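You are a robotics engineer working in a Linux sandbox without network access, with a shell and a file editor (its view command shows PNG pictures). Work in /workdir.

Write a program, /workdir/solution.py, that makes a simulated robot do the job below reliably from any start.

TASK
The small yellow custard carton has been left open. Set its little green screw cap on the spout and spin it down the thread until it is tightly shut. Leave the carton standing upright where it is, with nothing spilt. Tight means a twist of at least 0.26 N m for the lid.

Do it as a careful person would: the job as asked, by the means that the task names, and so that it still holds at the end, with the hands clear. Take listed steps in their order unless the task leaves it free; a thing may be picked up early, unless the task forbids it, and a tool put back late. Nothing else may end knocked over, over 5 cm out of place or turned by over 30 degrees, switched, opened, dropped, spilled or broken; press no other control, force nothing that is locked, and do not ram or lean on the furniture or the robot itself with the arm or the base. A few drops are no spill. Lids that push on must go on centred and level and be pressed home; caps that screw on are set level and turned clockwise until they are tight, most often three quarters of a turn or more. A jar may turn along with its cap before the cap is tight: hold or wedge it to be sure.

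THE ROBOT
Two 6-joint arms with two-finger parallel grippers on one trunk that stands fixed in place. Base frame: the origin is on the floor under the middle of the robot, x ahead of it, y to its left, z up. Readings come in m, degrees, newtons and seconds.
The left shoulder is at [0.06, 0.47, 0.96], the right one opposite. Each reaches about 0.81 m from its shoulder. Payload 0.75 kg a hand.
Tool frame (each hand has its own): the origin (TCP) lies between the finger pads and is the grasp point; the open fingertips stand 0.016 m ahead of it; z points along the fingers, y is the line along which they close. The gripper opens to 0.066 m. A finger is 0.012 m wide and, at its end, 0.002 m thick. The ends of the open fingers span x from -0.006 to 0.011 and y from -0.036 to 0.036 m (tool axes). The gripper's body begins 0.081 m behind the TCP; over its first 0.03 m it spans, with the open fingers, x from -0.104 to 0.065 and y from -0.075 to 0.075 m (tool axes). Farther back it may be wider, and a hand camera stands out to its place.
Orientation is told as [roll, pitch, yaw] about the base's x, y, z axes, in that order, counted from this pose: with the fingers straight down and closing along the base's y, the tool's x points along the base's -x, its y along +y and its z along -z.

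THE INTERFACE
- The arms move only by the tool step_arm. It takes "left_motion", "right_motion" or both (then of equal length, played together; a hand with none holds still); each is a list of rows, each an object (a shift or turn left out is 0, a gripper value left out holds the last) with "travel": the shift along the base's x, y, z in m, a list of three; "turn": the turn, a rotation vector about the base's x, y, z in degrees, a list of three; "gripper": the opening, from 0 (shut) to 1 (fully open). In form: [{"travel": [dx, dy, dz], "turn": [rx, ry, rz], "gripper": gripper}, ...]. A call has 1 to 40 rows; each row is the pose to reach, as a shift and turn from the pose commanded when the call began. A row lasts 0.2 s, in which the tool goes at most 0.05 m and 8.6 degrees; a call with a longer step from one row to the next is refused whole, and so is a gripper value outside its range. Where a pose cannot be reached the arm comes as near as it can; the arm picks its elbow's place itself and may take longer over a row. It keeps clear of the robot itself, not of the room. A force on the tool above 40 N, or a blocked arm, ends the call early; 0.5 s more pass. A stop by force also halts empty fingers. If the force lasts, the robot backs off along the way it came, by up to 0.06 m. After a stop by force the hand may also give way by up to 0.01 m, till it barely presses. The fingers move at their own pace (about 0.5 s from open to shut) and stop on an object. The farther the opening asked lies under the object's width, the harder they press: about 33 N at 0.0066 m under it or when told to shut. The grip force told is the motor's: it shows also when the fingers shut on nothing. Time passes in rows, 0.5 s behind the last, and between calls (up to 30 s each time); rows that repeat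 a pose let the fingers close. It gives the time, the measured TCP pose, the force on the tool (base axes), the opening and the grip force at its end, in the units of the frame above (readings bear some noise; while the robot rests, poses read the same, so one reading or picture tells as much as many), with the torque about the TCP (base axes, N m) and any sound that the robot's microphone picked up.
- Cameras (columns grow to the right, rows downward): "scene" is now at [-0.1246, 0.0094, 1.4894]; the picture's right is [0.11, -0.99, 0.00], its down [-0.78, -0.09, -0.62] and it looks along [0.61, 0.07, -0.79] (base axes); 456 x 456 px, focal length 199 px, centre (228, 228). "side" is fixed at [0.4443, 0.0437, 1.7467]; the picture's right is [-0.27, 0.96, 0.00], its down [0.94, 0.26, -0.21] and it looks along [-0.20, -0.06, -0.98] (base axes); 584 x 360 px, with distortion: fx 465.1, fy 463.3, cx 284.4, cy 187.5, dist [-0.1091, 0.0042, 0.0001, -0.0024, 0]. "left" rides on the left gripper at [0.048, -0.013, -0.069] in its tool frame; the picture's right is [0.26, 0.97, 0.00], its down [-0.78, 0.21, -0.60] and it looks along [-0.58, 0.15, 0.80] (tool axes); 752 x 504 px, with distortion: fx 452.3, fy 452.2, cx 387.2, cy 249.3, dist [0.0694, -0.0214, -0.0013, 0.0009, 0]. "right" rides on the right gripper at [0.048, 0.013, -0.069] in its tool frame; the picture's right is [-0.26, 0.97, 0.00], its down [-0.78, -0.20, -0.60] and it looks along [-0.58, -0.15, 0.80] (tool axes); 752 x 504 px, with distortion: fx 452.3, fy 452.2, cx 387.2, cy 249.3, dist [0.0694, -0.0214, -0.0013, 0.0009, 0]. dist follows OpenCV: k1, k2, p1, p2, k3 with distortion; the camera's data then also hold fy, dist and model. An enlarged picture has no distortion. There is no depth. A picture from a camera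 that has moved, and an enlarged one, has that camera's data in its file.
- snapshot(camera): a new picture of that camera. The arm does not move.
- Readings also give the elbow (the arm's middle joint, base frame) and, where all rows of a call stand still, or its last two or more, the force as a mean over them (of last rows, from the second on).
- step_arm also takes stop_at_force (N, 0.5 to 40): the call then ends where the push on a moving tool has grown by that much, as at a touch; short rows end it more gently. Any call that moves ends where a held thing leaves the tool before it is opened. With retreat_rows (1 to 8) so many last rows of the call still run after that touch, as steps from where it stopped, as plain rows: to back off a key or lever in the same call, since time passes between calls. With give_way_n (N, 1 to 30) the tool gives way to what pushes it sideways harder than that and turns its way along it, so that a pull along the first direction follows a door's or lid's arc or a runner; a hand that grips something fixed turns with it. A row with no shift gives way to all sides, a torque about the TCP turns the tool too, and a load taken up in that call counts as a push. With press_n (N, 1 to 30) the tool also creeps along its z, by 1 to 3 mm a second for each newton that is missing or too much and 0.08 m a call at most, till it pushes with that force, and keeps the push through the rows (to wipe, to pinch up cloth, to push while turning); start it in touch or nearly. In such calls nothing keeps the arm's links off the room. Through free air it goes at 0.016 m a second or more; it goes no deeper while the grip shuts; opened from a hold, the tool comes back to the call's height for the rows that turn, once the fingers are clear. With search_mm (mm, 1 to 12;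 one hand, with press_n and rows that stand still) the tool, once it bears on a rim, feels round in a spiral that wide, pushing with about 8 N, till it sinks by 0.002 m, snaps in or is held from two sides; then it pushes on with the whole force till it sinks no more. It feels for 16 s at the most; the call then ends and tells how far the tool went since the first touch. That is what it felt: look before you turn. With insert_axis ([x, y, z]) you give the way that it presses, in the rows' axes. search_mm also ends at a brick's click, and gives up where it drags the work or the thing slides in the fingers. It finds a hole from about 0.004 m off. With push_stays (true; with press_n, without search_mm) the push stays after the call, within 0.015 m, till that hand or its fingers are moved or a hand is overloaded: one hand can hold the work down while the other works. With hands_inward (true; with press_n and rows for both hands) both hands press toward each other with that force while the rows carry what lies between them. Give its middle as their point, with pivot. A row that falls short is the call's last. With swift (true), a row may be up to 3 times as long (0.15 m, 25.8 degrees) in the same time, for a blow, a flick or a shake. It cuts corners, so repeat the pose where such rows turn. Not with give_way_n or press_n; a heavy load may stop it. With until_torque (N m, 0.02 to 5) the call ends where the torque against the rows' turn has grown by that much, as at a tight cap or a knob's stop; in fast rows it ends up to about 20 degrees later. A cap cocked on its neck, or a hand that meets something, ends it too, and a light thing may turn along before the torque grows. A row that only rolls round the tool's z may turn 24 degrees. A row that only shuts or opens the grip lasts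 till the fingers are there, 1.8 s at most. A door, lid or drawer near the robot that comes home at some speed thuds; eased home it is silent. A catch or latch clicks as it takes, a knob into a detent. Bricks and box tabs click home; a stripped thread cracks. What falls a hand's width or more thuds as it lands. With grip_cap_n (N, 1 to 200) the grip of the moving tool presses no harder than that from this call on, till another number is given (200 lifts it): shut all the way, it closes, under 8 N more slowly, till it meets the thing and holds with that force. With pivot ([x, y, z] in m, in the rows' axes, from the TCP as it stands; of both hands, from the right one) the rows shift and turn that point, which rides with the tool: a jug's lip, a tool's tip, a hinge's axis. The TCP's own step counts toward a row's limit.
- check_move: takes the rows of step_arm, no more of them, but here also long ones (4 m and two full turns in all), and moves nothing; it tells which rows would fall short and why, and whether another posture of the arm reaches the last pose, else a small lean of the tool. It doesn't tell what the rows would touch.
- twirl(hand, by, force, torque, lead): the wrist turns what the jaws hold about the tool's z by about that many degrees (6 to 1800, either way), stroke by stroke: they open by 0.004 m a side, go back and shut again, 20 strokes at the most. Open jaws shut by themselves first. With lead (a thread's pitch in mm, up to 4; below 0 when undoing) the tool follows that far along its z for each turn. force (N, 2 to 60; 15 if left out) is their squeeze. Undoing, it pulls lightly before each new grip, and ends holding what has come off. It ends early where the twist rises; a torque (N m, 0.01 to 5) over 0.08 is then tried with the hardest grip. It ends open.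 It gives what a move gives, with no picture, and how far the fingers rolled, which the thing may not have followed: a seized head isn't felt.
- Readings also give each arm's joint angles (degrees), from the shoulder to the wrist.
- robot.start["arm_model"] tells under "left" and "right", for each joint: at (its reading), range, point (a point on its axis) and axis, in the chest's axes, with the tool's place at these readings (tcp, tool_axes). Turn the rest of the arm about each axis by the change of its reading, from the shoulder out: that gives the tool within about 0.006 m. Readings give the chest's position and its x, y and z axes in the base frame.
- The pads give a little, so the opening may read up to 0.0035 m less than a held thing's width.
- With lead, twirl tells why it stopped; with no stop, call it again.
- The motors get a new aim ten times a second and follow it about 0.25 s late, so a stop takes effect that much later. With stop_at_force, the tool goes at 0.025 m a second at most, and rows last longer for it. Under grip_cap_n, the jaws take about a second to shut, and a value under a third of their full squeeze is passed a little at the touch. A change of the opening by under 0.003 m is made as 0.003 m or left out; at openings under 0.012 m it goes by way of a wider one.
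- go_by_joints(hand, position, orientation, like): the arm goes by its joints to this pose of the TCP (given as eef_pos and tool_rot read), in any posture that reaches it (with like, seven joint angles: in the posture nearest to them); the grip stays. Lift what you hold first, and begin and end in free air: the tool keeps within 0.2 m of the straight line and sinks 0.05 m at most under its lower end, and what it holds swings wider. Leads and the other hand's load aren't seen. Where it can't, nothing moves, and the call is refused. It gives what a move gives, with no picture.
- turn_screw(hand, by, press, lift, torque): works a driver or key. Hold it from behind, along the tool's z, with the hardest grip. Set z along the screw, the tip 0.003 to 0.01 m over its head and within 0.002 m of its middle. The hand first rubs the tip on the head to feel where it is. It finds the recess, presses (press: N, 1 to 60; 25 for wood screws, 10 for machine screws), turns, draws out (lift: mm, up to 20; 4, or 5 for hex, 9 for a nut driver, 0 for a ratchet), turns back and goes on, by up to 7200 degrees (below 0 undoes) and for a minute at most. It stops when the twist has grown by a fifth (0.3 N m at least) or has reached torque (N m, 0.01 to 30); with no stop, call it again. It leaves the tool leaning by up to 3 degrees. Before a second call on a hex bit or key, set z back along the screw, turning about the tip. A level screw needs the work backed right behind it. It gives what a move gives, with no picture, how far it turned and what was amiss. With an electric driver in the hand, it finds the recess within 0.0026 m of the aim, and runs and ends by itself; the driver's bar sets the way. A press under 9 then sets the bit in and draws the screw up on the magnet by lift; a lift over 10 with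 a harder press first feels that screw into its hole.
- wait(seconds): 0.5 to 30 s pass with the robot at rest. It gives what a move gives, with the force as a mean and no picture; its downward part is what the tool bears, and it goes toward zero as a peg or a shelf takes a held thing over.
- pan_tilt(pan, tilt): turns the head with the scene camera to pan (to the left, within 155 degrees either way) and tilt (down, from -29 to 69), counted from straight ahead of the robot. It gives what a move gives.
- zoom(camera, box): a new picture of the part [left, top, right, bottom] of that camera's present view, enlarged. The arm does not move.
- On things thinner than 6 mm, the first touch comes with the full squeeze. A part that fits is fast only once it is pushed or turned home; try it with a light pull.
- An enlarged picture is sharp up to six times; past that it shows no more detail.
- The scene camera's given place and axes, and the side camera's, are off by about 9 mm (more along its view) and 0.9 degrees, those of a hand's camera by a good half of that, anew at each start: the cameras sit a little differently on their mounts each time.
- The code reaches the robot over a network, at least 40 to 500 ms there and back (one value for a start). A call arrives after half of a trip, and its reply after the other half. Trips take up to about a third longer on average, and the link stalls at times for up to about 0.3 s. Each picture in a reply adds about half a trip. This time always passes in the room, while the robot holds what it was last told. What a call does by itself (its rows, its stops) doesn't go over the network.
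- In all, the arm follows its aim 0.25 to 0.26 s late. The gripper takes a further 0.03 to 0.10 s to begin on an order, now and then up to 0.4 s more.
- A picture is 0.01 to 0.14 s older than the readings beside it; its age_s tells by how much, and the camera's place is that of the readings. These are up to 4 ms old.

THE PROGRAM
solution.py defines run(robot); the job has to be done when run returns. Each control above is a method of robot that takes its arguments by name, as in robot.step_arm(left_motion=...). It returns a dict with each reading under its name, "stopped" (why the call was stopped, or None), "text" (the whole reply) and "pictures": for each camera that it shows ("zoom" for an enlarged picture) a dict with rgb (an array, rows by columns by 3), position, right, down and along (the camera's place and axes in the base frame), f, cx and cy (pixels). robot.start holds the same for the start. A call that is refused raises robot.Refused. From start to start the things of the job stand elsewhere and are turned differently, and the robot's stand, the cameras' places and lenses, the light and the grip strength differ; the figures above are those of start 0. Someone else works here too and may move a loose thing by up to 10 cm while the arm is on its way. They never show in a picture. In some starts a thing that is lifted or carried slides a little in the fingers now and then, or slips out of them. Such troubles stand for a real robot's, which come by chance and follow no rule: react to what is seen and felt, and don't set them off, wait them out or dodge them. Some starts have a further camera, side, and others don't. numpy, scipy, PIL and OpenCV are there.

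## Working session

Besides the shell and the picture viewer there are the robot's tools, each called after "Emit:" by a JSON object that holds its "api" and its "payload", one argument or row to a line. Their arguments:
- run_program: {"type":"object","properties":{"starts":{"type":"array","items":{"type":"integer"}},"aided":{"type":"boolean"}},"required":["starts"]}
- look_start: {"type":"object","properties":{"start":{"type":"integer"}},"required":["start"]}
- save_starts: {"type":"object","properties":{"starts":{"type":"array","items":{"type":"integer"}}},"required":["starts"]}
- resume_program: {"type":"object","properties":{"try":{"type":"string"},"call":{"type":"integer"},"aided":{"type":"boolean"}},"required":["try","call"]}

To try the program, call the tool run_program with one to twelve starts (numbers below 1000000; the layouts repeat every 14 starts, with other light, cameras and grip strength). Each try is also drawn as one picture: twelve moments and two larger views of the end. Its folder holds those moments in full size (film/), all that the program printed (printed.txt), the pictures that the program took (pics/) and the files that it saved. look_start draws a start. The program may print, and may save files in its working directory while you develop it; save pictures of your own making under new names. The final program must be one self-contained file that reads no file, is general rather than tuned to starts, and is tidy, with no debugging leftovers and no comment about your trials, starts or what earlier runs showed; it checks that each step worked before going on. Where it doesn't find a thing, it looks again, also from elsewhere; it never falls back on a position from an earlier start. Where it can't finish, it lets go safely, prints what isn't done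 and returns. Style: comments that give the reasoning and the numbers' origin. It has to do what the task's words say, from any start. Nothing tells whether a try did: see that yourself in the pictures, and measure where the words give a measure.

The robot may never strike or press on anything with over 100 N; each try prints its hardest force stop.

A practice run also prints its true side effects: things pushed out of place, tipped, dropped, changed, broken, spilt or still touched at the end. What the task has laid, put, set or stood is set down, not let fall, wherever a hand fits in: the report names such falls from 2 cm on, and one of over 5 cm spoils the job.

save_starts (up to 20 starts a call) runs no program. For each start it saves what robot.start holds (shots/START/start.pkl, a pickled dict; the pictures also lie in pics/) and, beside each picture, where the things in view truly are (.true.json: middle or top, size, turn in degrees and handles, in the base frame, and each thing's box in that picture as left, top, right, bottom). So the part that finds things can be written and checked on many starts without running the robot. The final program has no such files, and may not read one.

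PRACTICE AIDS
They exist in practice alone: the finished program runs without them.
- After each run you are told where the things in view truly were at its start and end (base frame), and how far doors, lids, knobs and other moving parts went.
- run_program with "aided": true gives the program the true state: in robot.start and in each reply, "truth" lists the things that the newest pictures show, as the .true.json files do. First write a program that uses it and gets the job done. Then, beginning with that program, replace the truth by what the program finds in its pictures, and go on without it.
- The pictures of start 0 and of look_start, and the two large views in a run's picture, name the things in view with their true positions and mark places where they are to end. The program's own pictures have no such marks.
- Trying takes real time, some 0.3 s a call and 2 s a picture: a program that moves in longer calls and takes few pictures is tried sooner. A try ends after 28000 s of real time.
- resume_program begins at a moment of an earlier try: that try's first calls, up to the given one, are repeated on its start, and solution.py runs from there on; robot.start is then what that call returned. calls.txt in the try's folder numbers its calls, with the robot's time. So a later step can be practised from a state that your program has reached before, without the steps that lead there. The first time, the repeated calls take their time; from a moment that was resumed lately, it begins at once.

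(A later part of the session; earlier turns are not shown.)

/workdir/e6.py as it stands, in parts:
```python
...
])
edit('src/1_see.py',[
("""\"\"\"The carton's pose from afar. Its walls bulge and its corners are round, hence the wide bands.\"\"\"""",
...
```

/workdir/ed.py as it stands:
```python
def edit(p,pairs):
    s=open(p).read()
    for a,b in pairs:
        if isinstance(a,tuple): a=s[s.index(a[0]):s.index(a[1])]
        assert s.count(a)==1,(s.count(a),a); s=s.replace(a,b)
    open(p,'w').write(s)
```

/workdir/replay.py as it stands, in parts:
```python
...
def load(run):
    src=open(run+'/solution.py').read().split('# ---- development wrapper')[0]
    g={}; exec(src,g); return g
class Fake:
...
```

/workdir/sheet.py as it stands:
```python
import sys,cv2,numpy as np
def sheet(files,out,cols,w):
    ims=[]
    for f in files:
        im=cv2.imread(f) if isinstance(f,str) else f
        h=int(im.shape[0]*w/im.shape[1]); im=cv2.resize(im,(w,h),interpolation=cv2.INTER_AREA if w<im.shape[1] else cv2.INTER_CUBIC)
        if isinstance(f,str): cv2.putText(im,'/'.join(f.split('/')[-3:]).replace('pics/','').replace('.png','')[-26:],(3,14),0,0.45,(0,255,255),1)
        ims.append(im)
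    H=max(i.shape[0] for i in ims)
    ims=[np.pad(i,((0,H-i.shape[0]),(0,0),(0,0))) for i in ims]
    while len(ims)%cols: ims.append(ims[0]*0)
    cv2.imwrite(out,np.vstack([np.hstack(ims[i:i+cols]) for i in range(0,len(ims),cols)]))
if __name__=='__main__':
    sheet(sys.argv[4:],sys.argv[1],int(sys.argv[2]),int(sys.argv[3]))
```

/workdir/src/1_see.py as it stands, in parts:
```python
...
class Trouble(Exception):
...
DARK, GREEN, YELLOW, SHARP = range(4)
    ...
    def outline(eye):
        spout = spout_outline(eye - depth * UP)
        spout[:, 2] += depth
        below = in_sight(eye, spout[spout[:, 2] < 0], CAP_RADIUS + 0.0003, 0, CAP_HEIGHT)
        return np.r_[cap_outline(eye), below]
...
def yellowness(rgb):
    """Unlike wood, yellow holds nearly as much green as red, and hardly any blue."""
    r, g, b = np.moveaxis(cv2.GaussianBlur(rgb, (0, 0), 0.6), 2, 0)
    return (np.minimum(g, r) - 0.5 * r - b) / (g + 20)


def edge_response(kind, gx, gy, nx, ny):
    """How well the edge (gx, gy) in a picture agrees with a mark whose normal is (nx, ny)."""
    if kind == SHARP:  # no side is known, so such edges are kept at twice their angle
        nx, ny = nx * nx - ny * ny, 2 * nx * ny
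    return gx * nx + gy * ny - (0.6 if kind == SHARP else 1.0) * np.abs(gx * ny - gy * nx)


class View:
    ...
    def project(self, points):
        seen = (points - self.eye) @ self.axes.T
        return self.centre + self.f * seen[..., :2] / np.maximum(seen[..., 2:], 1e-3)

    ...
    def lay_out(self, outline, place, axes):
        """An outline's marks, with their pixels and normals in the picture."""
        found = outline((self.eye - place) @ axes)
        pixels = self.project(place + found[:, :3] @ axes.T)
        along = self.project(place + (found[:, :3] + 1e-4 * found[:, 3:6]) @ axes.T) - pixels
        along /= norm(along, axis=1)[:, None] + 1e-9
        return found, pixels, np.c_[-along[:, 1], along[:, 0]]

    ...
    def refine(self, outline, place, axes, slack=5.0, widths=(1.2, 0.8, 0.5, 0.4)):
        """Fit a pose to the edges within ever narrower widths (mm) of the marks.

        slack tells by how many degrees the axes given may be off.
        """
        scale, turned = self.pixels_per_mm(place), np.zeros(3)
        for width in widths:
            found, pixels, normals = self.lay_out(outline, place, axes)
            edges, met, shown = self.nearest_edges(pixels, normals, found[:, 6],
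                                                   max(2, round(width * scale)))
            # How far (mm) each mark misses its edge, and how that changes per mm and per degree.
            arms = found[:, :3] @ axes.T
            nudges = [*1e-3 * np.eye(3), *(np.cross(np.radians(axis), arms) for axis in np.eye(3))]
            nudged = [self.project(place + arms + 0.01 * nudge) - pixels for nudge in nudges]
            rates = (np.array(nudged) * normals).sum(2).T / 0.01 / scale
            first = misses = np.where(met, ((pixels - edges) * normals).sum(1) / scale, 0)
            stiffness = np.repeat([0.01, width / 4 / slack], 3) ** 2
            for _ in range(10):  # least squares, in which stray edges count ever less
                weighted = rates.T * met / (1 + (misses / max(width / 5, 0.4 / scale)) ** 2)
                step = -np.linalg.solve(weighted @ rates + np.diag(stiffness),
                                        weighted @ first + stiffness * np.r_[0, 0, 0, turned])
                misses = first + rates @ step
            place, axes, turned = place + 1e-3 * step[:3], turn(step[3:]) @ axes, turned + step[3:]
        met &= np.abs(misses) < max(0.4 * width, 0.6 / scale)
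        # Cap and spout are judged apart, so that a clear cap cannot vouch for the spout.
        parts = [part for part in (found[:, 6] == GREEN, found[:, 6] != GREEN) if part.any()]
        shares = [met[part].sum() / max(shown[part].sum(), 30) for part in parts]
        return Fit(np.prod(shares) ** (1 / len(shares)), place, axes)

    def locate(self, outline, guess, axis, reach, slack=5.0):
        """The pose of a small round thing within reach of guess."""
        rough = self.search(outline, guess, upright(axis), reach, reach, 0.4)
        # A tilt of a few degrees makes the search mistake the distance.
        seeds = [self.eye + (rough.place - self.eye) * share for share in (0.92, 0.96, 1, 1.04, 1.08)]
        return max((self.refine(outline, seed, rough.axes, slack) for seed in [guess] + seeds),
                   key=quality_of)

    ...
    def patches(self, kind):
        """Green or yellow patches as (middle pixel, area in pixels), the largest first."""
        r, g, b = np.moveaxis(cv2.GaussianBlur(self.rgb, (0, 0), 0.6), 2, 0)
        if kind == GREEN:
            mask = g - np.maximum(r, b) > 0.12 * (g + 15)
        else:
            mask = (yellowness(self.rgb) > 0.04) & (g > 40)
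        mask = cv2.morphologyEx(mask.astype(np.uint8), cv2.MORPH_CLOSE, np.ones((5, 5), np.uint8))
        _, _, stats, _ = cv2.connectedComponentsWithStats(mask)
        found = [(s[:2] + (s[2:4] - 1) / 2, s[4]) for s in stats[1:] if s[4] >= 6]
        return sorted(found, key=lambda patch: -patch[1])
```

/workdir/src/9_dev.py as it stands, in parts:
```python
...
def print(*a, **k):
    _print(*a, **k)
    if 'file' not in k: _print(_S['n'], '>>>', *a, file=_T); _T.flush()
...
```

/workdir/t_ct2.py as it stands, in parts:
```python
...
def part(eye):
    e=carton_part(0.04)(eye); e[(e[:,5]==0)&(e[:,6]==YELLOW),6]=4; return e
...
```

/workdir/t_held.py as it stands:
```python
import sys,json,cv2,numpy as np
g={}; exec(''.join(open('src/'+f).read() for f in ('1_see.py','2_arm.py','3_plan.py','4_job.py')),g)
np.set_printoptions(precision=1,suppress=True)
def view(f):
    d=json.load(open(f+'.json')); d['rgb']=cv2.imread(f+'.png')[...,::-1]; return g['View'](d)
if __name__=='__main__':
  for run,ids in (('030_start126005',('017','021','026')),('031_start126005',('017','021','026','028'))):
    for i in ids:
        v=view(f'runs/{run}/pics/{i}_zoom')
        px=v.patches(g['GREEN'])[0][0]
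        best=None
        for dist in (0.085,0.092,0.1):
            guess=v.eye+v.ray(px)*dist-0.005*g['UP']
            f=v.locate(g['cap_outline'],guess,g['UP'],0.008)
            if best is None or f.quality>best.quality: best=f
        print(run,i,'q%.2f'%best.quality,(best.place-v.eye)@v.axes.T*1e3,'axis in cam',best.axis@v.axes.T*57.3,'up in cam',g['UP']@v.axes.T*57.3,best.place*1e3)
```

```bash
cd /workdir && for s in 0 1 2 4; do echo "#### $s"; grep -n "INJECT\|Trouble\|== \|INSPECTED\|poses" runs/033_start$s/trace.txt | cut -c1-220; done; echo '#### 7'; tail -22 runs/033_start7/trace.txt | cut -c1-200
```

```text
#### 0
4:4 == survey
6:6 == pick left Grasp(room=0.03, heading=np.float64(-14.565661143131841), lean=45)
29:30 INJECT ('side', 0.4, -0.08, 20, 1)
39:39 >>> Trouble: (injected ('side', 0.4, -0.08, 20, 1)).
40:39 == survey
46:47     poses q0.94 t91 h142 | q0.86 t56 h-76 | q0.44 t87 h-38 | q0.39 t84 h-55 | q0.39 t124 h100 [424.3 -98.3 900.8] lid [414 -93 904] y-128 t90 cus [430  90 956] y-17 t0
48:49     poses q0.97 t89 h142 | q0.74 t91 h-36 | q0.43 t72 h174 | q0.41 t56 h-178 | q0.40 t18 h-90 [417.2 -93.7 899.1] lid [414 -93 904] y-128 t90 cus [430  90 956] y-17 t0
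52:52     INSPECTED t89 h142 [417.2 -93.7 899.1] lid [414 -93 904] y-128 t90 cus [430  90 956] y-17 t0
53:52 == shift_cap -1.0
54:52 == pick left Grasp(room=0.03, heading=np.float64(-37.633779496663976), lean=-45)
65:63 == set_down
74:72 == survey
79:77 == pick left Grasp(room=0.03, heading=np.float64(-56.52029162999014), lean=35)
90:89 == seat_cap
#### 1
4:4 == survey
6:6 == pick right Grasp(room=np.float64(0.028026061305733624), heading=np.float64(5.286038350327807), lean=45)
24:25 INJECT ('flip', 0.4, -0.03)
28:28 >>> Trouble: (injected ('flip', 0.4, -0.03)).
29:28 == survey
35:37     poses q0.81 t176 h-151 | q0.64 t15 h-57 | q0.64 t6 h-34 | q0.60 t12 h41 | q0.58 t104 h106 [396.3 -70.1 900.3] lid [395 -68 895] y1 t180 cus [527 -32 956] y173 t0
37:39     poses q0.83 t176 h-153 | q0.77 t8 h-9 | q0.70 t97 h150 | q0.67 t18 h-19 | q0.50 t30 h147 [397.1 -65.3 897.1] lid [395 -68 895] y1 t180 cus [527 -32 956] y173 t0
41:42     INSPECTED t176 h-153 [397.1 -65.3 897.1] lid [395 -68 895] y1 t180 cus [527 -32 956] y173 t0
42:42 == shift_cap -1.0
43:42 == pick right Grasp(room=0.03, heading=np.float64(40.21198801042875), lean=220)
54:53 == hand_over
60:59 == pick left Grasp(room=0.03, heading=15, lean=35)
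72:73 == set_down
79:80 == survey
84:85 == pick right Grasp(room=0.03, heading=np.float64(30.15314269546888), lean=45)
95:96 == seat_cap
#### 2
4:4 == survey
6:6 == pick left Grasp(room=0.03, heading=np.float64(-25.799393282651018), lean=45)
27:27 INJECT ('spout', 0, 0.004, 0.002)
30:29 >>> Trouble: (injected ('spout', 0, 0.004, 0.002)) the cap left the tool.
31:29 == survey
37:36     poses q0.81 t69 h144 | q0.78 t39 h82 | q0.76 t50 h113 | q0.61 t49 h127 | q0.58 t84 h100 [ 443.3  107.5 1012.4] lid [ 440  109 1024] y74 t39 cus [439 100 956] y89 t0
39:39     poses q0.72 t92 h-158 | q0.72 t38 h86 | q0.47 t141 h-96 | q0.44 t35 h-165 | q0.40 t82 h139 [ 452.2  115.2 1017. ] lid [ 440  109 1024] y74 t39 cus [439 100 956] y89 t0
41:40     INSPECTED t38 h86 [ 447.9  111.  1013.7] lid [ 440  109 1024] y74 t39 cus [439 100 956] y89 t0
42:40 == pick left Grasp(room=0.03, heading=np.float64(-82.77914696844198), lean=35)
53:51 == seat_cap
#### 4
4:4 == survey
6:6 == pick left Grasp(room=0.03, heading=np.float64(-35.335950640360494), lean=40)
26:24 INJECT ('spout', 180, 0.015, 0.002)
29:26 >>> Trouble: (injected ('spout', 180, 0.015, 0.002)) the cap left the tool.
30:26 == survey
36:33     poses q0.88 t34 h-83 | q0.72 t145 h96 | q0.44 t17 h-15 | q0.39 t14 h157 | q0.39 t91 h-151 [ 475.5   73.  1017.8] lid [ 475   70 1022] y80 t36 cus [473  87 956] y-82 t0
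38:35     poses q0.73 t34 h-85 | q0.71 t108 h129 | q0.50 t15 h-6 | q0.44 t95 h-165 | q0.43 t150 h-178 [ 480.4   74.6 1012.4] lid [ 475   70 1022] y80 t36 cus [473  87 956] y-82 t0
40:36     INSPECTED t34 h-82 [ 477.7   75.8 1015.1] lid [ 475   70 1022] y80 t36 cus [473  87 956] y-82 t0
41:36 == shift_cap -0.0
42:36 == pick right Grasp(room=0.03, heading=np.float64(92.5703807387649), lean=40)
53:47 == set_down
61:55 == survey
66:60 == pick left Grasp(room=0.03, heading=np.float64(-56.015207456343624), lean=35)
77:73 == seat_cap
#### 7
19   L move [ 398.5   25.3 1072.7] [-54  32   1] err [-0.8  0.5 -5.3]
20   L move [ 399.5   28.2 1092.6] [-62  55   0] err [-0.5 -1.8  2.6]
21   L move [ 401.2   31.2 1092.1] [-108   46   36] err [1.2 1.2 2.1]
22   L move [ 402.7   30.2 1086.4] [-134   24   51] err [ 2.7  0.2 -3.6]
23   L move [ 398.9   29.9 1089.3] [-153    0   55] err [-1.1 -0.1 -0.7]
24   L move [ 400.6   29.5 1091.3] [-170  -24   52] err [ 0.6 -0.5  1.3]
25   L move [ 399.2   29.8 1093.8] [167 -42  39] err [-0.8 -0.2  3.8]
26   L move [ 398.4   29.3 1093.1] [165 -43  37] err [-1.6 -0.7  3.1]
26 >>> Trouble: the left arm fell short of its goal.
26 == survey
28   L move [ 396.2   30.1 1091.1] [163 -43  35] err [  -3.8 -269.9  -28.9]
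28 >>> Trouble: the left arm fell short of its goal.
28 == survey
30   L move [ 394.3   31.2 1089.3] [160 -44  32] err [  -5.7 -268.8  -30.7]
30 >>> Trouble: the left arm fell short of its goal.
30 == survey
32   L move [ 393.2   32.5 1088.2] [158 -44  30] err [  -6.8 -267.5  -31.8]
32 >>> Trouble: the left arm fell short of its goal.
32 == survey
34   L move [ 391.8   34.5 1086. ] [156 -44  28] err [  -8.2 -265.5  -34. ]
34 >>> Trouble: the left arm fell short of its goal.
34 >>> FAILED
```

```bash
cd /workdir && sed -n '/INJECT/,$p' runs/033_start5/trace.txt | cut -c1-200 | head -130
```

```text
27 INJECT ('spout', 0, 0.025, 0.001)
28   L grip [ 429.   196.3 1035.7] [-42  44   1] gap 46.2 eff [ 0.4 -0.7 -0.4 -0.1  0.2] -0.02 tz 0.00 lid [ 430  192 1016] y107 t6 cus [437 167 956] y127 t0
29   L grip [ 428.8  196.1 1035.9] [-42  44   1] gap 46.2 eff [ 0.3 -0.5  0.  -0.  -0.1] 0.03 tz -0.08 lid [ 430  192 1016] y107 t6 cus [437 167 956] y127 t0
29 >>> Trouble: (injected ('spout', 0, 0.025, 0.001)) the cap left the tool.
29 == survey
30   L move [ 403.3  219.1 1075. ] [-42  44   1] err [0.4 0.4 2.8]
31   L move [ 297.8  421.4 1122.9] [-20  26   0] err [-2.2  1.4  2.9]
33     locate_carton q0.55 [454.7 163.7 985.6] [-1.   0.2] yaw 108  lid [ 430  192 1016] y107 t6 cus [437 167 956] y127 t0
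34   L move [ 393.2  215.4 1079.2] [-59  34   0] err [ 5.3 -0.2 -5.2]
35   L settle [ 386.8  214.7 1087.6] [-60  35   0] err [-1.1 -0.9  3.2]
36     poses q0.54 t7 h36 | q0.53 t99 h143 | q0.46 t41 h162 | q0.46 t12 h-56 | q0.42 t86 h166 [ 432.2  190.2 1005.4] lid [ 430  192 1016] y107 t6 cus [437 167 956] y127 t0
37   L settle [ 377.1  226.3 1089.9] [-60  35   0] err [-2.2 -1.4  1.9]
38     poses q0.57 t108 h137 | q0.54 t3 h-28 | q0.44 t92 h105 | q0.42 t89 h163 | q0.41 t178 h54 [ 437.2  184.7 1009. ] lid [ 430  192 1016] y107 t6 cus [437 167 956] y127 t0
39   L settle [ 369.2  241.1 1090. ] [-60  35   0] err [-2.6  0.4  1.5]
40     poses q0.56 t11 h-56 | q0.50 t113 h136 | q0.50 t6 h34 | q0.49 t5 h-144 | q0.47 t103 h130 [478.8 140.4 965.7] lid [ 430  192 1016] y107 t6 cus [437 167 956] y127 t0
41   L settle [ 386.7  216.  1100.9] [-60  35   0] err [-0.1  1.3 -1.7]
42     poses q0.58 t96 h138 | q0.54 t47 h147 | q0.54 t1 h-46 | q0.46 t42 h121 | q0.44 t44 h99 [ 437.1  185.7 1007.5] lid [ 430  192 1016] y107 t6 cus [437 167 956] y127 t0
43   L settle [ 371.5  194.7 1083.6] [-20  35   1] err [-0.2 -1.4 -0.8]
44     poses q0.68 t4 h115 | q0.60 t105 h177 | q0.54 t176 h-82 | q0.43 t14 h-12 | q0.36 t72 h-159 [ 434.9  197.  1003.7] lid [ 430  192 1016] y107 t6 cus [437 167 956] y127 t0
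45   L move [ 298.3  421.4 1124.9] [-20  26   0] err [-1.7  1.4  4.9]
45     INSPECTED t4 h115 [ 435.   197.  1003.7] lid [ 430  192 1016] y107 t6 cus [437 167 956] y127 t0
46   L move [ 390.2  174.2 1077.5] [-42  34   0] err [ 1.5  0.3 -6.2]
47     cap_outline q0.21 [ 420.9  145.4 1047.8] [-6.3  7. ]   lid [ 430  192 1016] y107 t6 cus [437 167 956] y127 t0
49   L settle [ 379.7  183.8 1078.1] [-42  34   0] err [ 0.6 -0.4 -0.2]
50     cap_outline q0.35 [ 417.6  197.5 1016.6] [ 4.3 -3.8]   lid [ 430  192 1016] y107 t6 cus [437 167 956] y127 t0
51   L settle [ 368.4  193.1 1080.6] [-42  34   0] err [ 0.5 -1.2  1.6]
52     cap_outline q0.36 [ 408.9  199.7 1021.6] [ 5.2 -0.3]   lid [ 430  192 1016] y107 t6 cus [437 167 956] y127 t0
54   L settle [ 390.   174.3 1094.1] [-42  34   0] err [-0.2  0.1  1.6]
55     cap_outline q0.52 [441.  192.8 998. ] [-3.2 -4.3]   lid [ 430  192 1016] y107 t6 cus [437 167 956] y127 t0
56   L settle [ 429.5  197.4 1026.6] [-46  34   6] err [-1.5 -0.4 -3.1]
57     locate_capped q0.20 [ 437.5  191.8 1004.7] [-0.1  2.8]  depth 7.3 lid [ 430  192 1016] y107 t6 cus [437 167 956] y126 t0
58     cap_outline q0.62 [ 438.5  191.  1004.1] [-1.2  2.8]   lid [ 430  192 1016] y107 t6 cus [437 167 956] y127 t0
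60   L settle [ 429.2  200.3 1033.4] [-41  38  -2] err [-0.3  0.3 -1.8]
61     locate_capped q0.23 [ 436.3  191.  1004.9] [-0.8  2.3]  depth 7.5 lid [ 430  192 1016] y107 t6 cus [437 167 956] y127 t0
62     cap_outline q0.67 [ 436.4  190.9 1004.9] [-1.3  2.5]   lid [ 430  192 1016] y107 t6 cus [437 167 956] y127 t0
63   L settle [ 425.7  203.  1043.9] [-42  38  -1] err [1.5 0.2 2.1]
64     locate_capped q0.23 [ 434.9  191.9 1004.6] [0.2 3.3]  depth 7.3 lid [ 430  192 1016] y107 t6 cus [437 167 956] y127 t0
65     cap_outline q0.58 [ 436.1  190.7 1003.6] [-2.   3.7]   lid [ 430  192 1016] y107 t6 cus [437 167 956] y127 t0
66   L settle [ 427.2  198.3 1028.5] [-41  38  -2] err [-1.2 -0.3 -3.1]
67     locate_capped q0.22 [ 438.4  189.4 1004.5] [-2.2  2.2]  depth 7.5 lid [ 430  192 1016] y107 t6 cus [437 167 956] y127 t0
68     cap_outline q0.60 [ 440.1  189.1 1004. ] [0.  5.3]   lid [ 430  192 1016] y107 t6 cus [437 167 956] y127 t0
68 == survey
69   L move [ 404.2  220.2 1069.3] [-41  38  -2] err [-0.6  0.2  1.7]
70   L move [ 297.2  416.4 1127.1] [-20  26   0] err [-2.8 -3.6  7.1]
72     locate_carton q0.54 [454.9 163.8 986.6] [-0.8  0.3] yaw 108  lid [ 430  192 1016] y107 t6 cus [437 167 956] y127 t0
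72 == pick left Grasp(room=0.03, heading=np.float64(-39.547827027820595), lean=35)
73   L move [ 383.8  204.2 1071.9] [-39  34   0] err [ 1.3  0.6 -6.1]
75   L move [ 381.8  204.2 1078.2] [-40  35   0] err [-0.7  0.6  1.9]
76     cap_outline q0.56 [ 439.1  191.4 1000.6] [1.4 0.9]   lid [ 430  192 1016] y107 t6 cus [437 167 956] y127 t0
78   L settle [ 431.5  197.7 1032.3] [-39  35  -2] err [ 0.2 -1.3 -0. ]
79     cap_outline q0.65 [ 437.6  190.3 1004.2] [0.7 2.3]   lid [ 430  192 1016] y107 t6 cus [437 167 956] y127 t0
85   L settle [ 436.2  192.3 1029.9] [-38  37  -3] err [ 0.4 -0.5  6. ]
86     cap_outline q0.68 [ 438.9  188.6 1005.5] [-0.2  2.1]   lid [ 431  189 1017] y108 t5 cus [438 165 957] y127 t1
91   L settle [ 436.4  190.3 1024.7] [-38  36  -3] err [-0.6 -0.8 -0.5]
92     cap_outline q0.71 [ 438.6  192.8 1005.2] [3.6 4.3]   lid [ 431  193 1016] y112 t7 cus [437 166 957] y127 t0
94   L settle [ 436.8  195.3 1025.7] [-38  36  -3] err [0.1 0.  0.9]
95     cap_outline q0.24 [ 441.   183.4 1000.5] [-0.2  2.5]   lid [416 229 895] y34 t0 cus [439 167 957] y127 t1
96   L settle [ 424.8  203.3 1027.1] [-38  36  -3] err [-0.5 -1.6  1.2]
97     cap_outline q0.55 [ 442.4  166.1 1005.4] [0.4 3. ]   lid [416 229 895] y34 t0 cus [437 166 956] y127 t0
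99   L settle [ 440.   167.8 1025.9] [-38  36  -3] err [-0.6 -0.8  0.8]
100     cap_outline q0.40 [ 435.   173.2 1010.7] [ 3.8 -2.8]   lid [416 229 895] y34 t0 cus [437 166 956] y127 t0
101   L settle [ 428.7  177.2 1027.6] [-38  36  -3] err [ 0.2 -0.2  1.4]
102     cap_outline q0.42 [ 457.7  160.7 1007.4] [-3.   2.2]   lid [416 229 895] y34 t0 cus [432 172 959] y129 t6
104   L settle [ 417.4  188.3 1028.6] [-38  36  -3] err [0.5 1.3 2.2]
105     cap_outline q0.62 [461.7 163.3 995.4] [2.9 0.8]   lid [416 229 895] y34 t0 cus [425 178 961] y129 t14
111   L settle [ 457.2  160.1 1023.7] [-36  37  -5] err [-2.7 -5.7  8.7]
111 >>> Trouble: the left arm was stopped: stopped in row 3 (left hand): the force on the tool passed its limit at 40 N (the readings are from after the stop); the commanded pose is now the measured o
111 == survey
112   L move [ 435.5  180.3 1063.3] [-37  37  -4] err [ 0.1 -0.9 -0.2]
113   L move [ 299.3  420.  1124.1] [-20  26   0] err [-0.7  0.   4.1]
115     locate_carton q0.71 [ 421.6  160.8 1020.3] [0.6 0.6] yaw 132  lid [416 229 895] y34 t0 cus [437 166 956] y134 t0
116   L move [ 387.1  257.8 1071.6] [-65  34  -1] err [ 0.7  2.8 -6.4]
118   L move [383.  254.7 956.2] [-66  35   0] err [-3.4 -0.3 -2.6]
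119   L settle [385.8 253.4 957.9] [-66  35   0] err [-0.6 -1.6 -0.9]
120     poses q0.85 t101 h127 | q0.85 t0 h-6 | q0.44 t60 h87 | q0.43 t176 h136 | q0.43 t22 h-47 [420.3 223.2 892.4] lid [416 229 895] y34 t0 cus [437 166 956] y134 t0
121   L settle [368.5 238.3 958.6] [-27  35   1] err [ 0.4  0.9 -0.2]
122     poses q0.93 t1 h-97 | q0.85 t106 h165 | q0.49 t177 h137 | q0.42 t73 h-149 | q0.39 t83 h129 [421.2 235.3 884.3] lid [416 229 895] y34 t0 cus [437 166 956] y134 t0
123   L move [342.6 249.7 996.2] [-26  34   1] err [-0.1 -0.6 -3.5]
124   L move [ 342.4  249.2 1081.3] [-26  34   1] err [-0.2 -0.5  3.3]
125   L move [ 298.4  417.7 1123.1] [-20  25   0] err [-1.6 -2.3  3.1]
125     INSPECTED t1 h-97 [421.2 235.3 884.3] lid [416 229 895] y34 t0 cus [437 166 956] y134 t0
125 == pick left Grasp(room=np.float64(0.02596352555951458), heading=np.float64(-103.00668598886085), lean=45)
126   L move [ 432.8  277.3 1069.7] [-102   43   -2] err [ 2.7  4.2 -8.3]
128   L move [426.8 264.1 948.8] [-106   44    2] err [-3.3 -9.   9. ]
129     cap_outline q0.10 [391.7 214.8 884.8] [0.5 3.8]   lid [416 229 895] y34 t0 cus [437 166 956] y134 t0
130   L settle [431.5 278.3 945. ] [-107   44    2] err [ 0.8 -0.2 -1.9]
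131     cap_outline q0.24 [407.3 193.4 914.9] [1.6 3.1]   lid [416 229 895] y34 t0 cus [437 166 956] y134 t0
132   L settle [434.  293.5 945.1] [-107   44    2] err [-0.5  0.7  0.1]
133     cap_outline q0.22 [420.1 206.3 914.2] [1.3 0.9]   lid [416 229 895] y34 t0 cus [437 166 956] y134 t0
135   L settle [427.3 263.4 965.4] [-106   44    2] err [ 0.5 -0.7  1.6]
136     cap_outline q0.92 [416.6 225.8 892. ] [0.7 0.1]   lid [416 229 895] y34 t0 cus [437 166 956] y134 t0
138   L settle [421.5 242.6 921.5] [-103   45   -1] err [ 0.7 -0.  -1.3]
139     cap_outline q0.86 [417.8 226.4 892.5] [0.1 1.2]   lid [416 229 895] y34 t0 cus [437 166 956] y134 t0
140   L settle [419.3 233.1 911.3] [-104   46    1] err [ 0.3  1.3 -0.1]
141     cap_outline q0.86 [417.8 226.2 892.6] [0.1 1.3]   lid [416 229 895] y34 t0 cus [437 166 956] y134 t0
142   L grip [419.9 233.7 911.6] [-105   45    2] gap 26.2 eff [-0.5  0.2 -0.3  0.1  0. ] -0.00 tz -0.01 lid [417 229 897] y33 t1 cus [437 166 956] y134 t0
143   L move [419.7 233.8 924.4] [-105   45    2] err [-0.2  0.1 -2.2]
144     cap_outline q1.00 [419.1 227.2 906.4] [-0.7  0.8]   lid [417 229 910] y33 t1 cus [437 166 956] y134 t0
144 == seat_cap
145   L move [428.8 268.5 958.9] [-105   45    2] err [ 1.3  0.1 -0.7]
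146   L move [ 429.   268.3 1079. ] [-105   45    2] err [ 0.2 -0.2  1. ]
147   L move [ 386.8  184.5 1074.7] [-42  44   2] err [ 0.4 -1.9 -3.3]
149   L move [ 385.4  185.7 1077.8] [-41  45   0] err [-1.  -0.7  1.1]
150     cap_outline q0.98 [ 389.6  182.8 1060. ] [ 0.1 -0.2]   lid [ 386  180 1070] y95 t2 cus [437 166 956] y134 t0
150     spout_outline q0.79 [ 441.1  169.3 1016.6] [ 0.8 -1.9]   lid [ 386  180 1070] y95 t2 cus [437 166 956] y134 t0
151   L move [ 436.6  172.2 1049.8] [-42  43   1] err [-0.7  1.1 -0.8]
152     cap_outline q0.98 [ 440.9  169.5 1031.8] [ 0.9 -1.7]   lid [ 437  167 1042] y95 t1 cus [437 166 956] y134 t0
152     spout_outline q0.75 [ 441.   169.2 1018.3] [ 0.9 -1.6]   lid [ 437  167 1042] y95 t1 cus [437 166 956] y134 t0
153   L settle [ 438.1  171.1 1043.1] [-42  43   1] err [ 1.2 -0.6 -0.2]
154     cap_outline q0.98 [ 442.2  168.4 1024.9] [ 0.8 -1.7]   lid [ 439  166 1035] y95 t1 cus [437 166 956] y134 t0
154     spout_outline q0.69 [ 441.1  169.2 1018.4] [ 1.  -1.8]   lid [ 439  166 1035] y95 t1 cus [437 166 956] y134 t0
155   L settle [ 437.3  171.9 1040.8] [-42  43   1] err [0.2 0.1 1.2]
156   L move [ 437.4  171.7 1032.5] [-42  43   1] err [ 0.4 -0.3  0.5]
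157     locate_capped q0.69 [ 441.7  168.9 1014.3] [ 0.8 -1.8]  depth 4.6 lid [ 438  166 1024] y95 t1 cus [437 166 957] y134 t1
158   L grip [ 437.   172.2 1031.3] [-42  43   1] gap 46.2 eff [-0.7 -0.7 -1.9  0.   0.3] 0.04 tz 0.00 lid [ 436  167 1024] y95 t0 cus [436 167 956] y134 t0
159   L move [ 436.5  172.2 1042.2] [-42  42   1] err [-0.8  0.5 -3.3]
160   L settle [ 427.8  179.7 1045.8] [-42  43   1] err [-1.3  0.4 -0.1]
161     locate_capped q0.62 [ 439.7  169.4 1013.7] [ 0.5 -1.8]  depth 4.6 lid [ 436  167 1024] y95 t0 cus [436 167 956] y134 t0
161     yaw 134
161 >>> The cap sits 4.6 mm deep on the spout.
162   L move [ 401.2  202.5 1083.1] [-42  43   1] err [-0.5  0.9  0.7]
163   L move [ 298.5  418.6 1127.7] [-20  26   0] err [-1.5 -1.4  7.7]
163 >>> done
```

```bash
cd /workdir && ls runs/033_start5/pics | head -50 | tr '\n' ' '; python3 sheet.py v/a.png 3 500 runs/033_start5/pics/036_zoom.png runs/033_start5/pics/044_zoom.png runs/033_start5/pics/079_zoom.png runs/033_start5/pics/092_zoom.png runs/033_start5/pics/097_zoom.png runs/033_start5/pics/105_zoom.png; ls runs/033_start5/pics | grep zoom.png | tr '\n' ' '
```

```text
000_left.json 000_left.png 000_right.json 000_right.png 000_scene.json 000_scene.png 000_side.json 000_side.png 003_left.json 003_left.png 005_right.json 005_right.png 006_scene.json 006_scene.png 007_zoom.json 007_zoom.png 010_scene.json 010_scene.png 012_zoom.json 012_zoom.png 014_zoom.json 014_zoom.png 017_zoom.json 017_zoom.png 020_zoom.json 020_zoom.png 026_scene.json 026_scene.png 028_zoom.json 028_zoom.png 030_zoom.json 030_zoom.png 041_scene.json 041_scene.png 042_zoom.json 042_zoom.png 046_zoom.json 046_zoom.png 049_zoom.json 049_zoom.png 052_zoom.json 052_zoom.png 055_zoom.json 055_zoom.png 058_zoom.json 058_zoom.png 062_zoom.json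 062_zoom.png 066_zoom.json 066_zoom.png 007_zoom.png 012_zoom.png 014_zoom.png 017_zoom.png 020_zoom.png 028_zoom.png 030_zoom.png 042_zoom.png 046_zoom.png 049_zoom.png 052_zoom.png 055_zoom.png 058_zoom.png 062_zoom.png 066_zoom.png 068_zoom.png 072_zoom.png 074_zoom.png 075_zoom.png 079_zoom.png 080_zoom.png 082_zoom.png 083_zoom.png 086_zoom.png 087_zoom.png 092_zoom.png 096_zoom.png 099_zoom.png 107_zoom.png 114_zoom.png 117_zoom.png 120_zoom.png 123_zoom.png 125_zoom.png 129_zoom.png 140_zoom.png 145_zoom.png 148_zoom.png 156_zoom.png 158_zoom.png 160_zoom.png 163_zoom.png 167_zoom.png 169_zoom.png 172_zoom.png 179_zoom.png 181_zoom.png 183_zoom.png 186_zoom.png 191_zoom.png [ WARN:0@0.007] global loadsave.cpp:275 findDecoder imread_('runs/033_start5/pics/036_zoom.png'): can't open/read file: check file path/integrity
Traceback (most recent call last):
  File "/workdir/sheet.py", line 14, in <module>
    sheet(sys.argv[4:],sys.argv[1],int(sys.argv[2]),int(sys.argv[3]))
    ~~~~~^^^^^^^^^^^^^^^^^^^^^^^^^^^^^^^^^^^^^^^^^^^^^^^^^^^^^^^^^^^^
  File "/workdir/sheet.py", line 6, in sheet
    h=int(im.shape[0]*w/im.shape[1]); im=cv2.resize(im,(w,h),interpolation=cv2.INTER_AREA if w<im.shape[1] else cv2.INTER_CUBIC)
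          ^^^^^^^^
AttributeError: 'NoneType' object has no attribute 'shape'
```

```bash
cd /workdir && P=runs/033_start5/pics; python3 sheet.py v/a.png 3 500 $P/046_zoom.png $P/058_zoom.png $P/099_zoom.png $P/114_zoom.png $P/120_zoom.png $P/129_zoom.png
```

```text
(no output)
```

View /workdir/v/a.png

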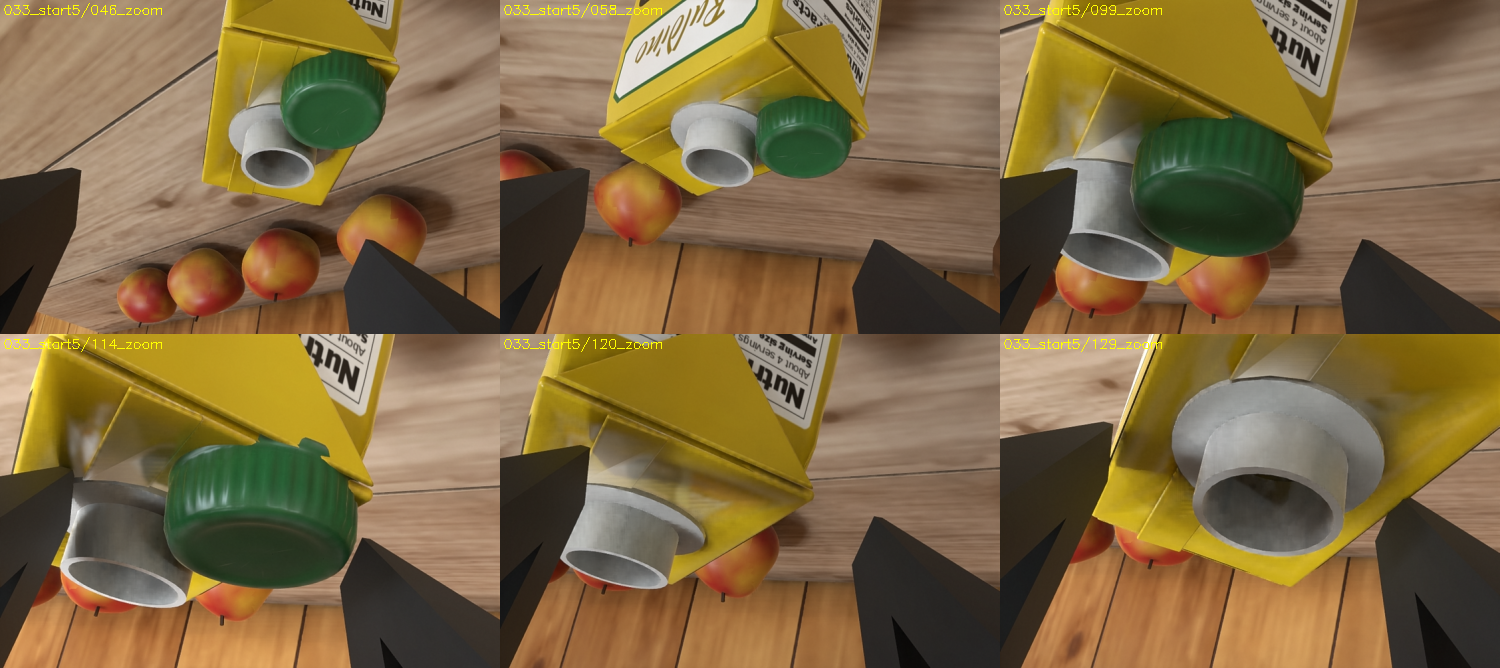

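```bash
cd /workdir && cat replay.py; cat > t_green.py <<'E'
import sys,glob,numpy as np,cv2
from replay import *
from multiprocessing import Pool
from scipy.ndimage import map_coordinates
def one(run):
    g=load(run); F=Fake(run); V=g['View']; out=[]; g['print']=lambda *a,**k:None
    def share(self,fit):
        r,gg,b=np.moveaxis(cv2.GaussianBlur(self.rgb,(0,0),0.6),2,0)
        m=(gg-np.maximum(r,b))/(gg+15)
        found,px,nr=self.lay_out(g['cap_outline'],fit.place,fit.axes); k=found[:,6]==1
        mid=self.project(fit.place+0.0055*fit.axis); p=mid+0.75*(px[k]-mid)
        ok=((p>1)&(p<self.size-2)).all(1); p=p[ok]; p=p[map_coordinates(self.hidden,p.T[::-1],order=0)==0]
        v=map_coordinates(m,p.T[::-1],order=0); return (v>0.12).mean(),np.median(v)
    for name in ('locate','locate_capped'):
        def mk(name):
            old=getattr(V,name)
            def f(self,*a,**k):
                r=old(self,*a,**k); fit=r if name=='locate' else r[0]
                if fit.quality>0.5 and (name!='locate' or a[0].__name__=='cap_outline'): out.append((F.i,fit.quality,*share(self,fit)))
                return r
            setattr(V,name,f)
        mk(name)
    try: g['run'](F)
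    except BaseException as e: out.append((F.i,9,9,9)) if 0 else None
    return run,np.array(out)
if __name__=='__main__':
    runs=[r.split('/')[-1] for p in sys.argv[1:] for r in sorted(glob.glob('runs/'+p+'*'))]
    for run,o in Pool(6).imap(one,runs):
        if len(o): print(run,len(o),'min share %.2f min median %.2f'%(o[:,2].min(),o[:,3].min()),[ (int(a),round(b,2),round(c,2)) for a,b,c,d in o.tolist() if c<0.7][:8])
E
nproc; timeout 550 python3 t_green.py 033_start5 033_start1 029_start70 2>&1 | tail -20
```

```text
import lib,sys,numpy as np
def load(run):
    src=open(run+'/solution.py').read().split('# ---- development wrapper')[0]
    g={}; exec(src,g); return g
class Fake:
    class Refused(Exception): pass
    def __init__(s,run):
        s.L=lib.readlog(run); s.start=s.L[0][2]; s.i=0
    def __getattr__(s,name):
        def f(**k):
            s.i+=1; n,kk,r=s.L[s.i]; assert n==name,(n,name,s.i); return r
        return f
2
    result = (True, func(*args, **kwds))
                    ~~~~^^^^^^^^^^^^^^^
  File "/workdir/t_green.py", line 6, in one
    g=load(run); F=Fake(run); V=g['View']; out=[]; g['print']=lambda *a,**k:None
  File "/workdir/replay.py", line 3, in load
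    src=open(run+'/solution.py').read().split('# ---- development wrapper')[0]
        ~~~~^^^^^^^^^^^^^^^^^^^^
FileNotFoundError: [Errno 2] No such file or directory: '033_start5/solution.py'
"""

The above exception was the direct cause of the following exception:

Traceback (most recent call last):
  File "/workdir/t_green.py", line 28, in <module>
    for run,o in Pool(6).imap(one,runs):
                 ~~~~~~~~~~~~^^^^^^^^^^
FileNotFoundError: [Errno 2] No such file or directory: '033_start5/solution.py'
```

```bash
cd /workdir && sed -i "s/r.split('\/')\[-1\] for p/r for p/; s/Pool(6)/Pool(2)/" t_green.py && timeout 570 python3 t_green.py 029_start 2>&1 | tail -20
```

```text
runs/029_start7000 94 min share 0.56 min median 0.22 [(14, 0.93, 0.56), (16, 0.93, 0.56), (19, 0.96, 0.58), (29, 0.75, 0.68)]
runs/029_start7015 118 min share 0.57 min median 0.20 [(12, 0.93, 0.65), (15, 0.97, 0.6), (17, 0.94, 0.57), (20, 0.95, 0.58), (26, 0.98, 0.58), (28, 0.97, 0.58), (32, 0.87, 0.58), (41, 0.97, 0.58)]
runs/029_start7030 62 min share 0.56 min median 0.21 [(14, 0.94, 0.58), (17, 0.93, 0.58), (23, 0.89, 0.58), (28, 0.95, 0.6), (36, 0.96, 0.56), (36, 0.65, 0.56), (67, 0.92, 0.67), (117, 0.89, 0.68)]
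runs/029_start7045 82 min share 0.79 min median 0.23 []
runs/029_start7060 63 min share 0.56 min median 0.21 [(20, 0.98, 0.56), (26, 0.96, 0.64), (30, 0.76, 0.62), (33, 0.98, 0.65), (33, 0.81, 0.65)]
runs/029_start7075 92 min share 0.53 min median 0.13 [(15, 0.9, 0.56), (18, 0.98, 0.53)]
runs/029_start7090 78 min share 0.56 min median 0.19 [(14, 0.97, 0.65), (17, 0.96, 0.56), (21, 0.89, 0.61), (23, 0.89, 0.57), (25, 0.76, 0.58), (28, 0.96, 0.56), (28, 0.79, 0.56)]
runs/029_start7105 102 min share 0.72 min median 0.23 []
runs/029_start7120 106 min share 0.68 min median 0.14 [(17, 1.0, 0.68)]
runs/029_start7135 80 min share 0.57 min median 0.16 [(26, 0.98, 0.57), (28, 0.95, 0.58), (30, 0.79, 0.58), (39, 0.95, 0.58), (39, 0.81, 0.58), (43, 0.97, 0.68), (43, 0.73, 0.65), (51, 0.96, 0.67)]
runs/029_start7150 68 min share 0.57 min median 0.24 [(14, 0.97, 0.61), (17, 0.98, 0.57), (42, 0.95, 0.65), (53, 0.97, 0.68), (53, 0.76, 0.68)]
runs/029_start7165 107 min share 0.68 min median 0.23 [(35, 0.95, 0.68), (35, 0.69, 0.69)]
```

```bash
cd /workdir && python3 - <<'E'
from ed import edit
edit('src/1_see.py',[
("""def edge_response(kind""",'''def is_green(rgb):
    r, g, b = np.moveaxis(rgb, -1, 0)
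    return g - np.maximum(r, b) > 0.12 * (g + 15)


def edge_response(kind'''),
("""        # Cap and spout are judged apart, so that a clear cap cannot vouch for the spout.
        parts = [part for part in (found[:, 6] == GREEN, found[:, 6] != GREEN) if part.any()]
        shares = [met[part].sum() / max(shown[part].sum(), 30) for part in parts]
""","""        # The bare spout has much the cap's outline. Of the glossy cap, half or more looks green.
        cap = found[:, 6] == GREEN
        if (cap & shown).any():
            x, y = (0.75 * pixels[cap & shown] + 0.25 * pixels[cap & shown].mean(0)).T.astype(int)
            met &= is_green(self.rgb[y, x]).mean() > 0.2
        # Cap and spout are judged apart, so that a clear cap cannot vouch for the spout.
        shares = [met[part].sum() / max(shown[part].sum(), 30) for part in (cap, ~cap) if part.any()]
"""),
("""        r, g, b = np.moveaxis(cv2.GaussianBlur(self.rgb, (0, 0), 0.6), 2, 0)
        if kind == GREEN:
            mask = g - np.maximum(r, b) > 0.12 * (g + 15)
        else:
            mask = (yellowness(self.rgb) > 0.04) & (g > 40)
""","""        rgb = cv2.GaussianBlur(self.rgb, (0, 0), 0.6)
        mask = is_green(rgb) if kind == GREEN else (yellowness(self.rgb) > 0.04) & (rgb[..., 1] > 40)
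"""),
])
E
awk 'length>102 {print FILENAME": "FNR}' src/[1-4]_*.py
cat > t_green2.py <<'E'
from t_held import *
import glob
V=g['View']; shares=[]
old=g['is_green']
def ig(rgb):
    r=old(rgb)
    if rgb.ndim==2: shares.append(r.mean())
    return r
g['is_green']=ig
for f,guess in (('033_start5/pics/123_zoom',[442.4,166.1,1005.4]),('033_start5/pics/129_zoom',[461.7,163.3,995.4]),('033_start5/pics/099_zoom',[437.6,190.3,1004.2])):
    v=view('runs/'+f); fit=v.locate(g['cap_outline'],np.array(guess)/1e3,g['UP'],0.012); print(f,'%.2f'%fit.quality,fit.place*1e3,np.round(shares[-6:],2).tolist())
# flipped / side caps
for run in ('033_start1','033_start0','032_start5','032_start2'):
    import re
    T=open(f'runs/{run}/trace.txt').read()
    fs=sorted(glob.glob(f'runs/{run}/pics/*zoom.png'))
    out=[]
    for f in fs:
        v=view(f[:-4])
        if v.eye[2]>1.3: continue
        p=v.patches(g['GREEN'])
        if not p: out.append('-'); continue
        (px,area)=p[0]; out.append('%s:%d'%(f.split('/')[-1][:3],area))
    print(run,*out)
E
python3 t_green2.py
```

```text
033_start5/pics/123_zoom 0.00 [ 438.2  169.6 1008.4] [0.0, 0.0, 0.0, 0.0, 0.0, 0.0]
033_start5/pics/129_zoom 0.00 [455.6 165.1 997.9] [0.0, 0.0, 0.0, 0.0, 0.0, 0.0]
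033_start5/pics/099_zoom 0.65 [ 432.4  190.1 1006.7] [0.99, 0.99, 1.0, 1.0, 1.0, 0.97]
033_start1 012:32707 014:27120 017:33900 020:35424 047:21956 050:21866 060:25162 062:42145 065:46054 068:46992 079:22815 082:28108 086:30487 094:27113 111:29544 113:32441 115:34244 119:36071 125:36141 127:35966 129:36194 134:35714 138:35070
033_start0 012:26472 014:27646 017:28886 020:29539 059:23452 062:18320 071:23632 073:36512 076:44855 079:44677 100:21530 102:38089 105:40212 109:36467 113:38836 116:40779 118:40676 121:29743 126:36577
032_start5 012:19214 014:30786 020:28247 024:29414 051:19358 054:16726 063:22188 065:35656 070:40642 074:41051 084:18484 087:23770 089:25644 097:23919 114:20554 116:36891 118:43239 122:32430 126:38917 128:41420 131:37809 140:37561 142:38501 144:37840 151:36953 155:40186
032_start2 012:15766 016:26876 018:24417 021:25217 028:30372 030:29185 048:18782 051:18310 060:18879 062:27418 066:33905 069:32272 073:31784 084:26785 086:35337 092:39434 099:42093 116:18242 118:31505 120:35247 124:25832 128:33373 130:35055 133:34087 138:28155 143:32371
```

```bash
cd /workdir && head -27 runs/030_start126005/calls.txt | tr '\n' ';'; echo; head -32 runs/031_start126005/trace.txt | cut -c1-170; head -27 runs/031_start126005/calls.txt | tr '\n' ';'; cat > t_green3.py <<'E'
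from t_held import *
for f,p,ax in (('033_start1/pics/047_zoom',[396.3,-70.1,900.3],[0,0.01,-1]),('033_start1/pics/050_zoom',[397.1,-65.3,897.1],[0,0.01,-1]),('033_start1/pics/065_zoom',[397.1,-65.3,897.1],[0,0.01,-1]),('033_start0/pics/062_zoom',[417.2,-93.7,899.1],g['level'](142))):
    v=view('runs/'+f); print(f,'%.2f'%v.locate(g['cap_outline'],np.array(p)/1e3,g['unit'](ax),0.02).quality)
E
python3 t_green3.py
```

```text
1 2.5 s step_arm;2 5.8 s step_arm;3 6.0 s snapshot;4 6.5 s snapshot;5 7.1 s snapshot;6 7.5 s zoom;7 13.3 s step_arm;8 13.5 s snapshot;9 15.8 s step_arm;10 16.0 s zoom;11 18.4 s step_arm;12 18.6 s zoom;13 20.2 s step_arm;14 20.5 s zoom;15 22.6 s step_arm;16 23.9 s step_arm;17 24.1 s zoom;18 26.2 s step_arm;19 28.2 s step_arm;20 31.4 s step_arm;21 31.6 s zoom;22 34.5 s step_arm;23 36.4 s step_arm;24 38.3 s step_arm;25 41.1 s step_arm;26 41.3 s snapshot;27 41.7 s zoom;
1   L move [ 298.9  422.3 1127. ] [-20  26  -1] err [-1.1  2.3  7. ]
2   R move [ 295.8 -423.6 1130.8] [20 26  1] err [-4.2 -3.6 10.8]
4 == survey
6     locate_carton q0.65 [ 439.9  168.9 1024. ] [-0.6 -1.4] yaw 125  lid [ 410 -100  895] y90 t0 cus [437 167 956] y127 t0
6 == pick left Grasp(room=0.03, heading=np.float64(-57.965799884081065), lean=40)
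7   L move [ 389.1  -59.2 1066.8] [-58  39   0] err [ -1.7  -0.5 -11.2]
9   L move [387.7 -56.1 944.6] [-58  40   0] err [-3.1  2.6 -3.1]
10     cap_outline q0.94 [416.4 -95.  881.5] [-0.2 -2. ]   lid [ 410 -100  895] y90 t0 cus [437 167 956] y127 t0
11   L settle [409.8 -83.8 912.9] [-59  38   2] err [ 1.   0.4 -0.3]
12     cap_outline q0.94 [416.2 -95.3 883.3] [-0.2 -2. ]   lid [ 410 -100  895] y90 t0 cus [437 167 956] y127 t0
13   L settle [413.5 -91.7 902.6] [-59  38   2] err [-0.5  0.9 -0.2]
14     cap_outline q0.92 [416.6 -95.6 883.4] [-0.3 -1.8]   lid [ 410 -100  895] y90 t0 cus [437 167 956] y127 t0
15   L grip [413.9 -92.6 902.9] [-59  38   2] gap 26.0 eff [-0.1 -0.1  0.4 -0.1  0.4] -0.05 tz 0.01 lid [ 410 -101  896] y90 t0 cus [437 167 956] y127 t0
16   L move [414.2 -93.5 916. ] [-59  38   2] err [ 0.3 -0.9 -1.9]
17     cap_outline q0.98 [416.8 -96.3 897.6] [ 0.2 -2.4]   lid [ 411 -101  909] y90 t0 cus [437 167 956] y127 t0
17 == seat_cap
18   L move [397.6 -67.6 958.3] [-59  38   2] err [0.5 0.  3.1]
19   L move [ 398.8  -69.  1074.1] [-59  38   2] err [ 1.2 -1.4 -3.9]
20   L move [ 410.6  192.  1088.2] [-38  41   0] err [-1.1  0.3  8.9]
21     cap_outline q0.98 [ 414.6  189.  1068.3] [-0.8  0.4]   lid [ 412  187 1079] y115 t3 cus [437 167 956] y127 t0
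21     spout_outline q0.93 [ 439.9  170.1 1016.3] [ 1.  -1.7]   lid [ 412  187 1079] y115 t3 cus [437 167 956] y127 t0
22   L move [ 436.6  172.3 1051.5] [-39  38   1] err [-0.2  0.4 -1. ]
23     cap_outline q0.98 [ 440.9  169.6 1031.7] [ 0.6 -1.7]   lid [ 437  167 1042] y114 t0 cus [437 167 956] y127 t0
23     spout_outline q0.74 [ 440.3  170.1 1018.4] [ 1.1 -1.6]   lid [ 437  167 1042] y114 t0 cus [437 167 956] y127 t0
24   L settle [ 436.4  172.7 1046.6] [-39  39   1] err [0.  0.1 1.4]
25     cap_outline q0.93 [ 440.5  170.5 1026.1] [ 0.7 -1.4]   lid [ 437  168 1036] y114 t0 cus [437 167 956] y127 t0
25     spout_outline q0.75 [ 440.6  170.3 1017.9] [ 1.2 -1.7]   lid [ 437  168 1036] y114 t0 cus [437 167 956] y127 t0
26   L settle [ 436.5  172.  1041.7] [-39  38   0] err [-0.2 -0.2  0.2]
27   L move [ 437.   172.3 1034.1] [-39  38   1] err [ 0.4 -0.2  0.2]
28     locate_capped q0.69 [ 441.1  169.7 1013.9] [ 1.  -1.5]  depth 4.6 lid [ 437  167 1024] y115 t1 cus [437 167 957] y127 t0
29   L grip [ 436.6  172.4 1034. ] [-39  38   1] gap 46.0 eff [ 0.7 -0.3 -2.6 -0.   0.3] -0.02 tz -0.01 lid [ 436  167 1024] y115 t0 cus [436 167 956] y127 t0
30   L move [ 436.1  172.6 1047.1] [-39  38   1] err [-0.7  0.5  2. ]
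1 2.5 s step_arm;2 5.8 s step_arm;3 6.0 s snapshot;4 6.5 s snapshot;5 7.1 s snapshot;6 7.5 s zoom;7 13.3 s step_arm;8 13.5 s snapshot;9 15.9 s step_arm;10 16.1 s zoom;11 18.3 s step_arm;12 18.5 s zoom;13 20.1 s step_arm;14 20.3 s zoom;15 22.5 s step_arm;16 23.8 s step_arm;17 24.0 s zoom;18 26.1 s step_arm;19 28.1 s step_arm;20 31.2 s step_arm;21 31.4 s zoom;22 34.5 s step_arm;23 34.7 s zoom;24 36.2 s step_arm;25 36.4 s zoom;26 37.9 s step_arm;27 39.6 s step_arm;033_start1/pics/047_zoom 0.84
033_start1/pics/050_zoom 0.87
033_start1/pics/065_zoom 0.87
033_start0/pics/062_zoom 0.96
```

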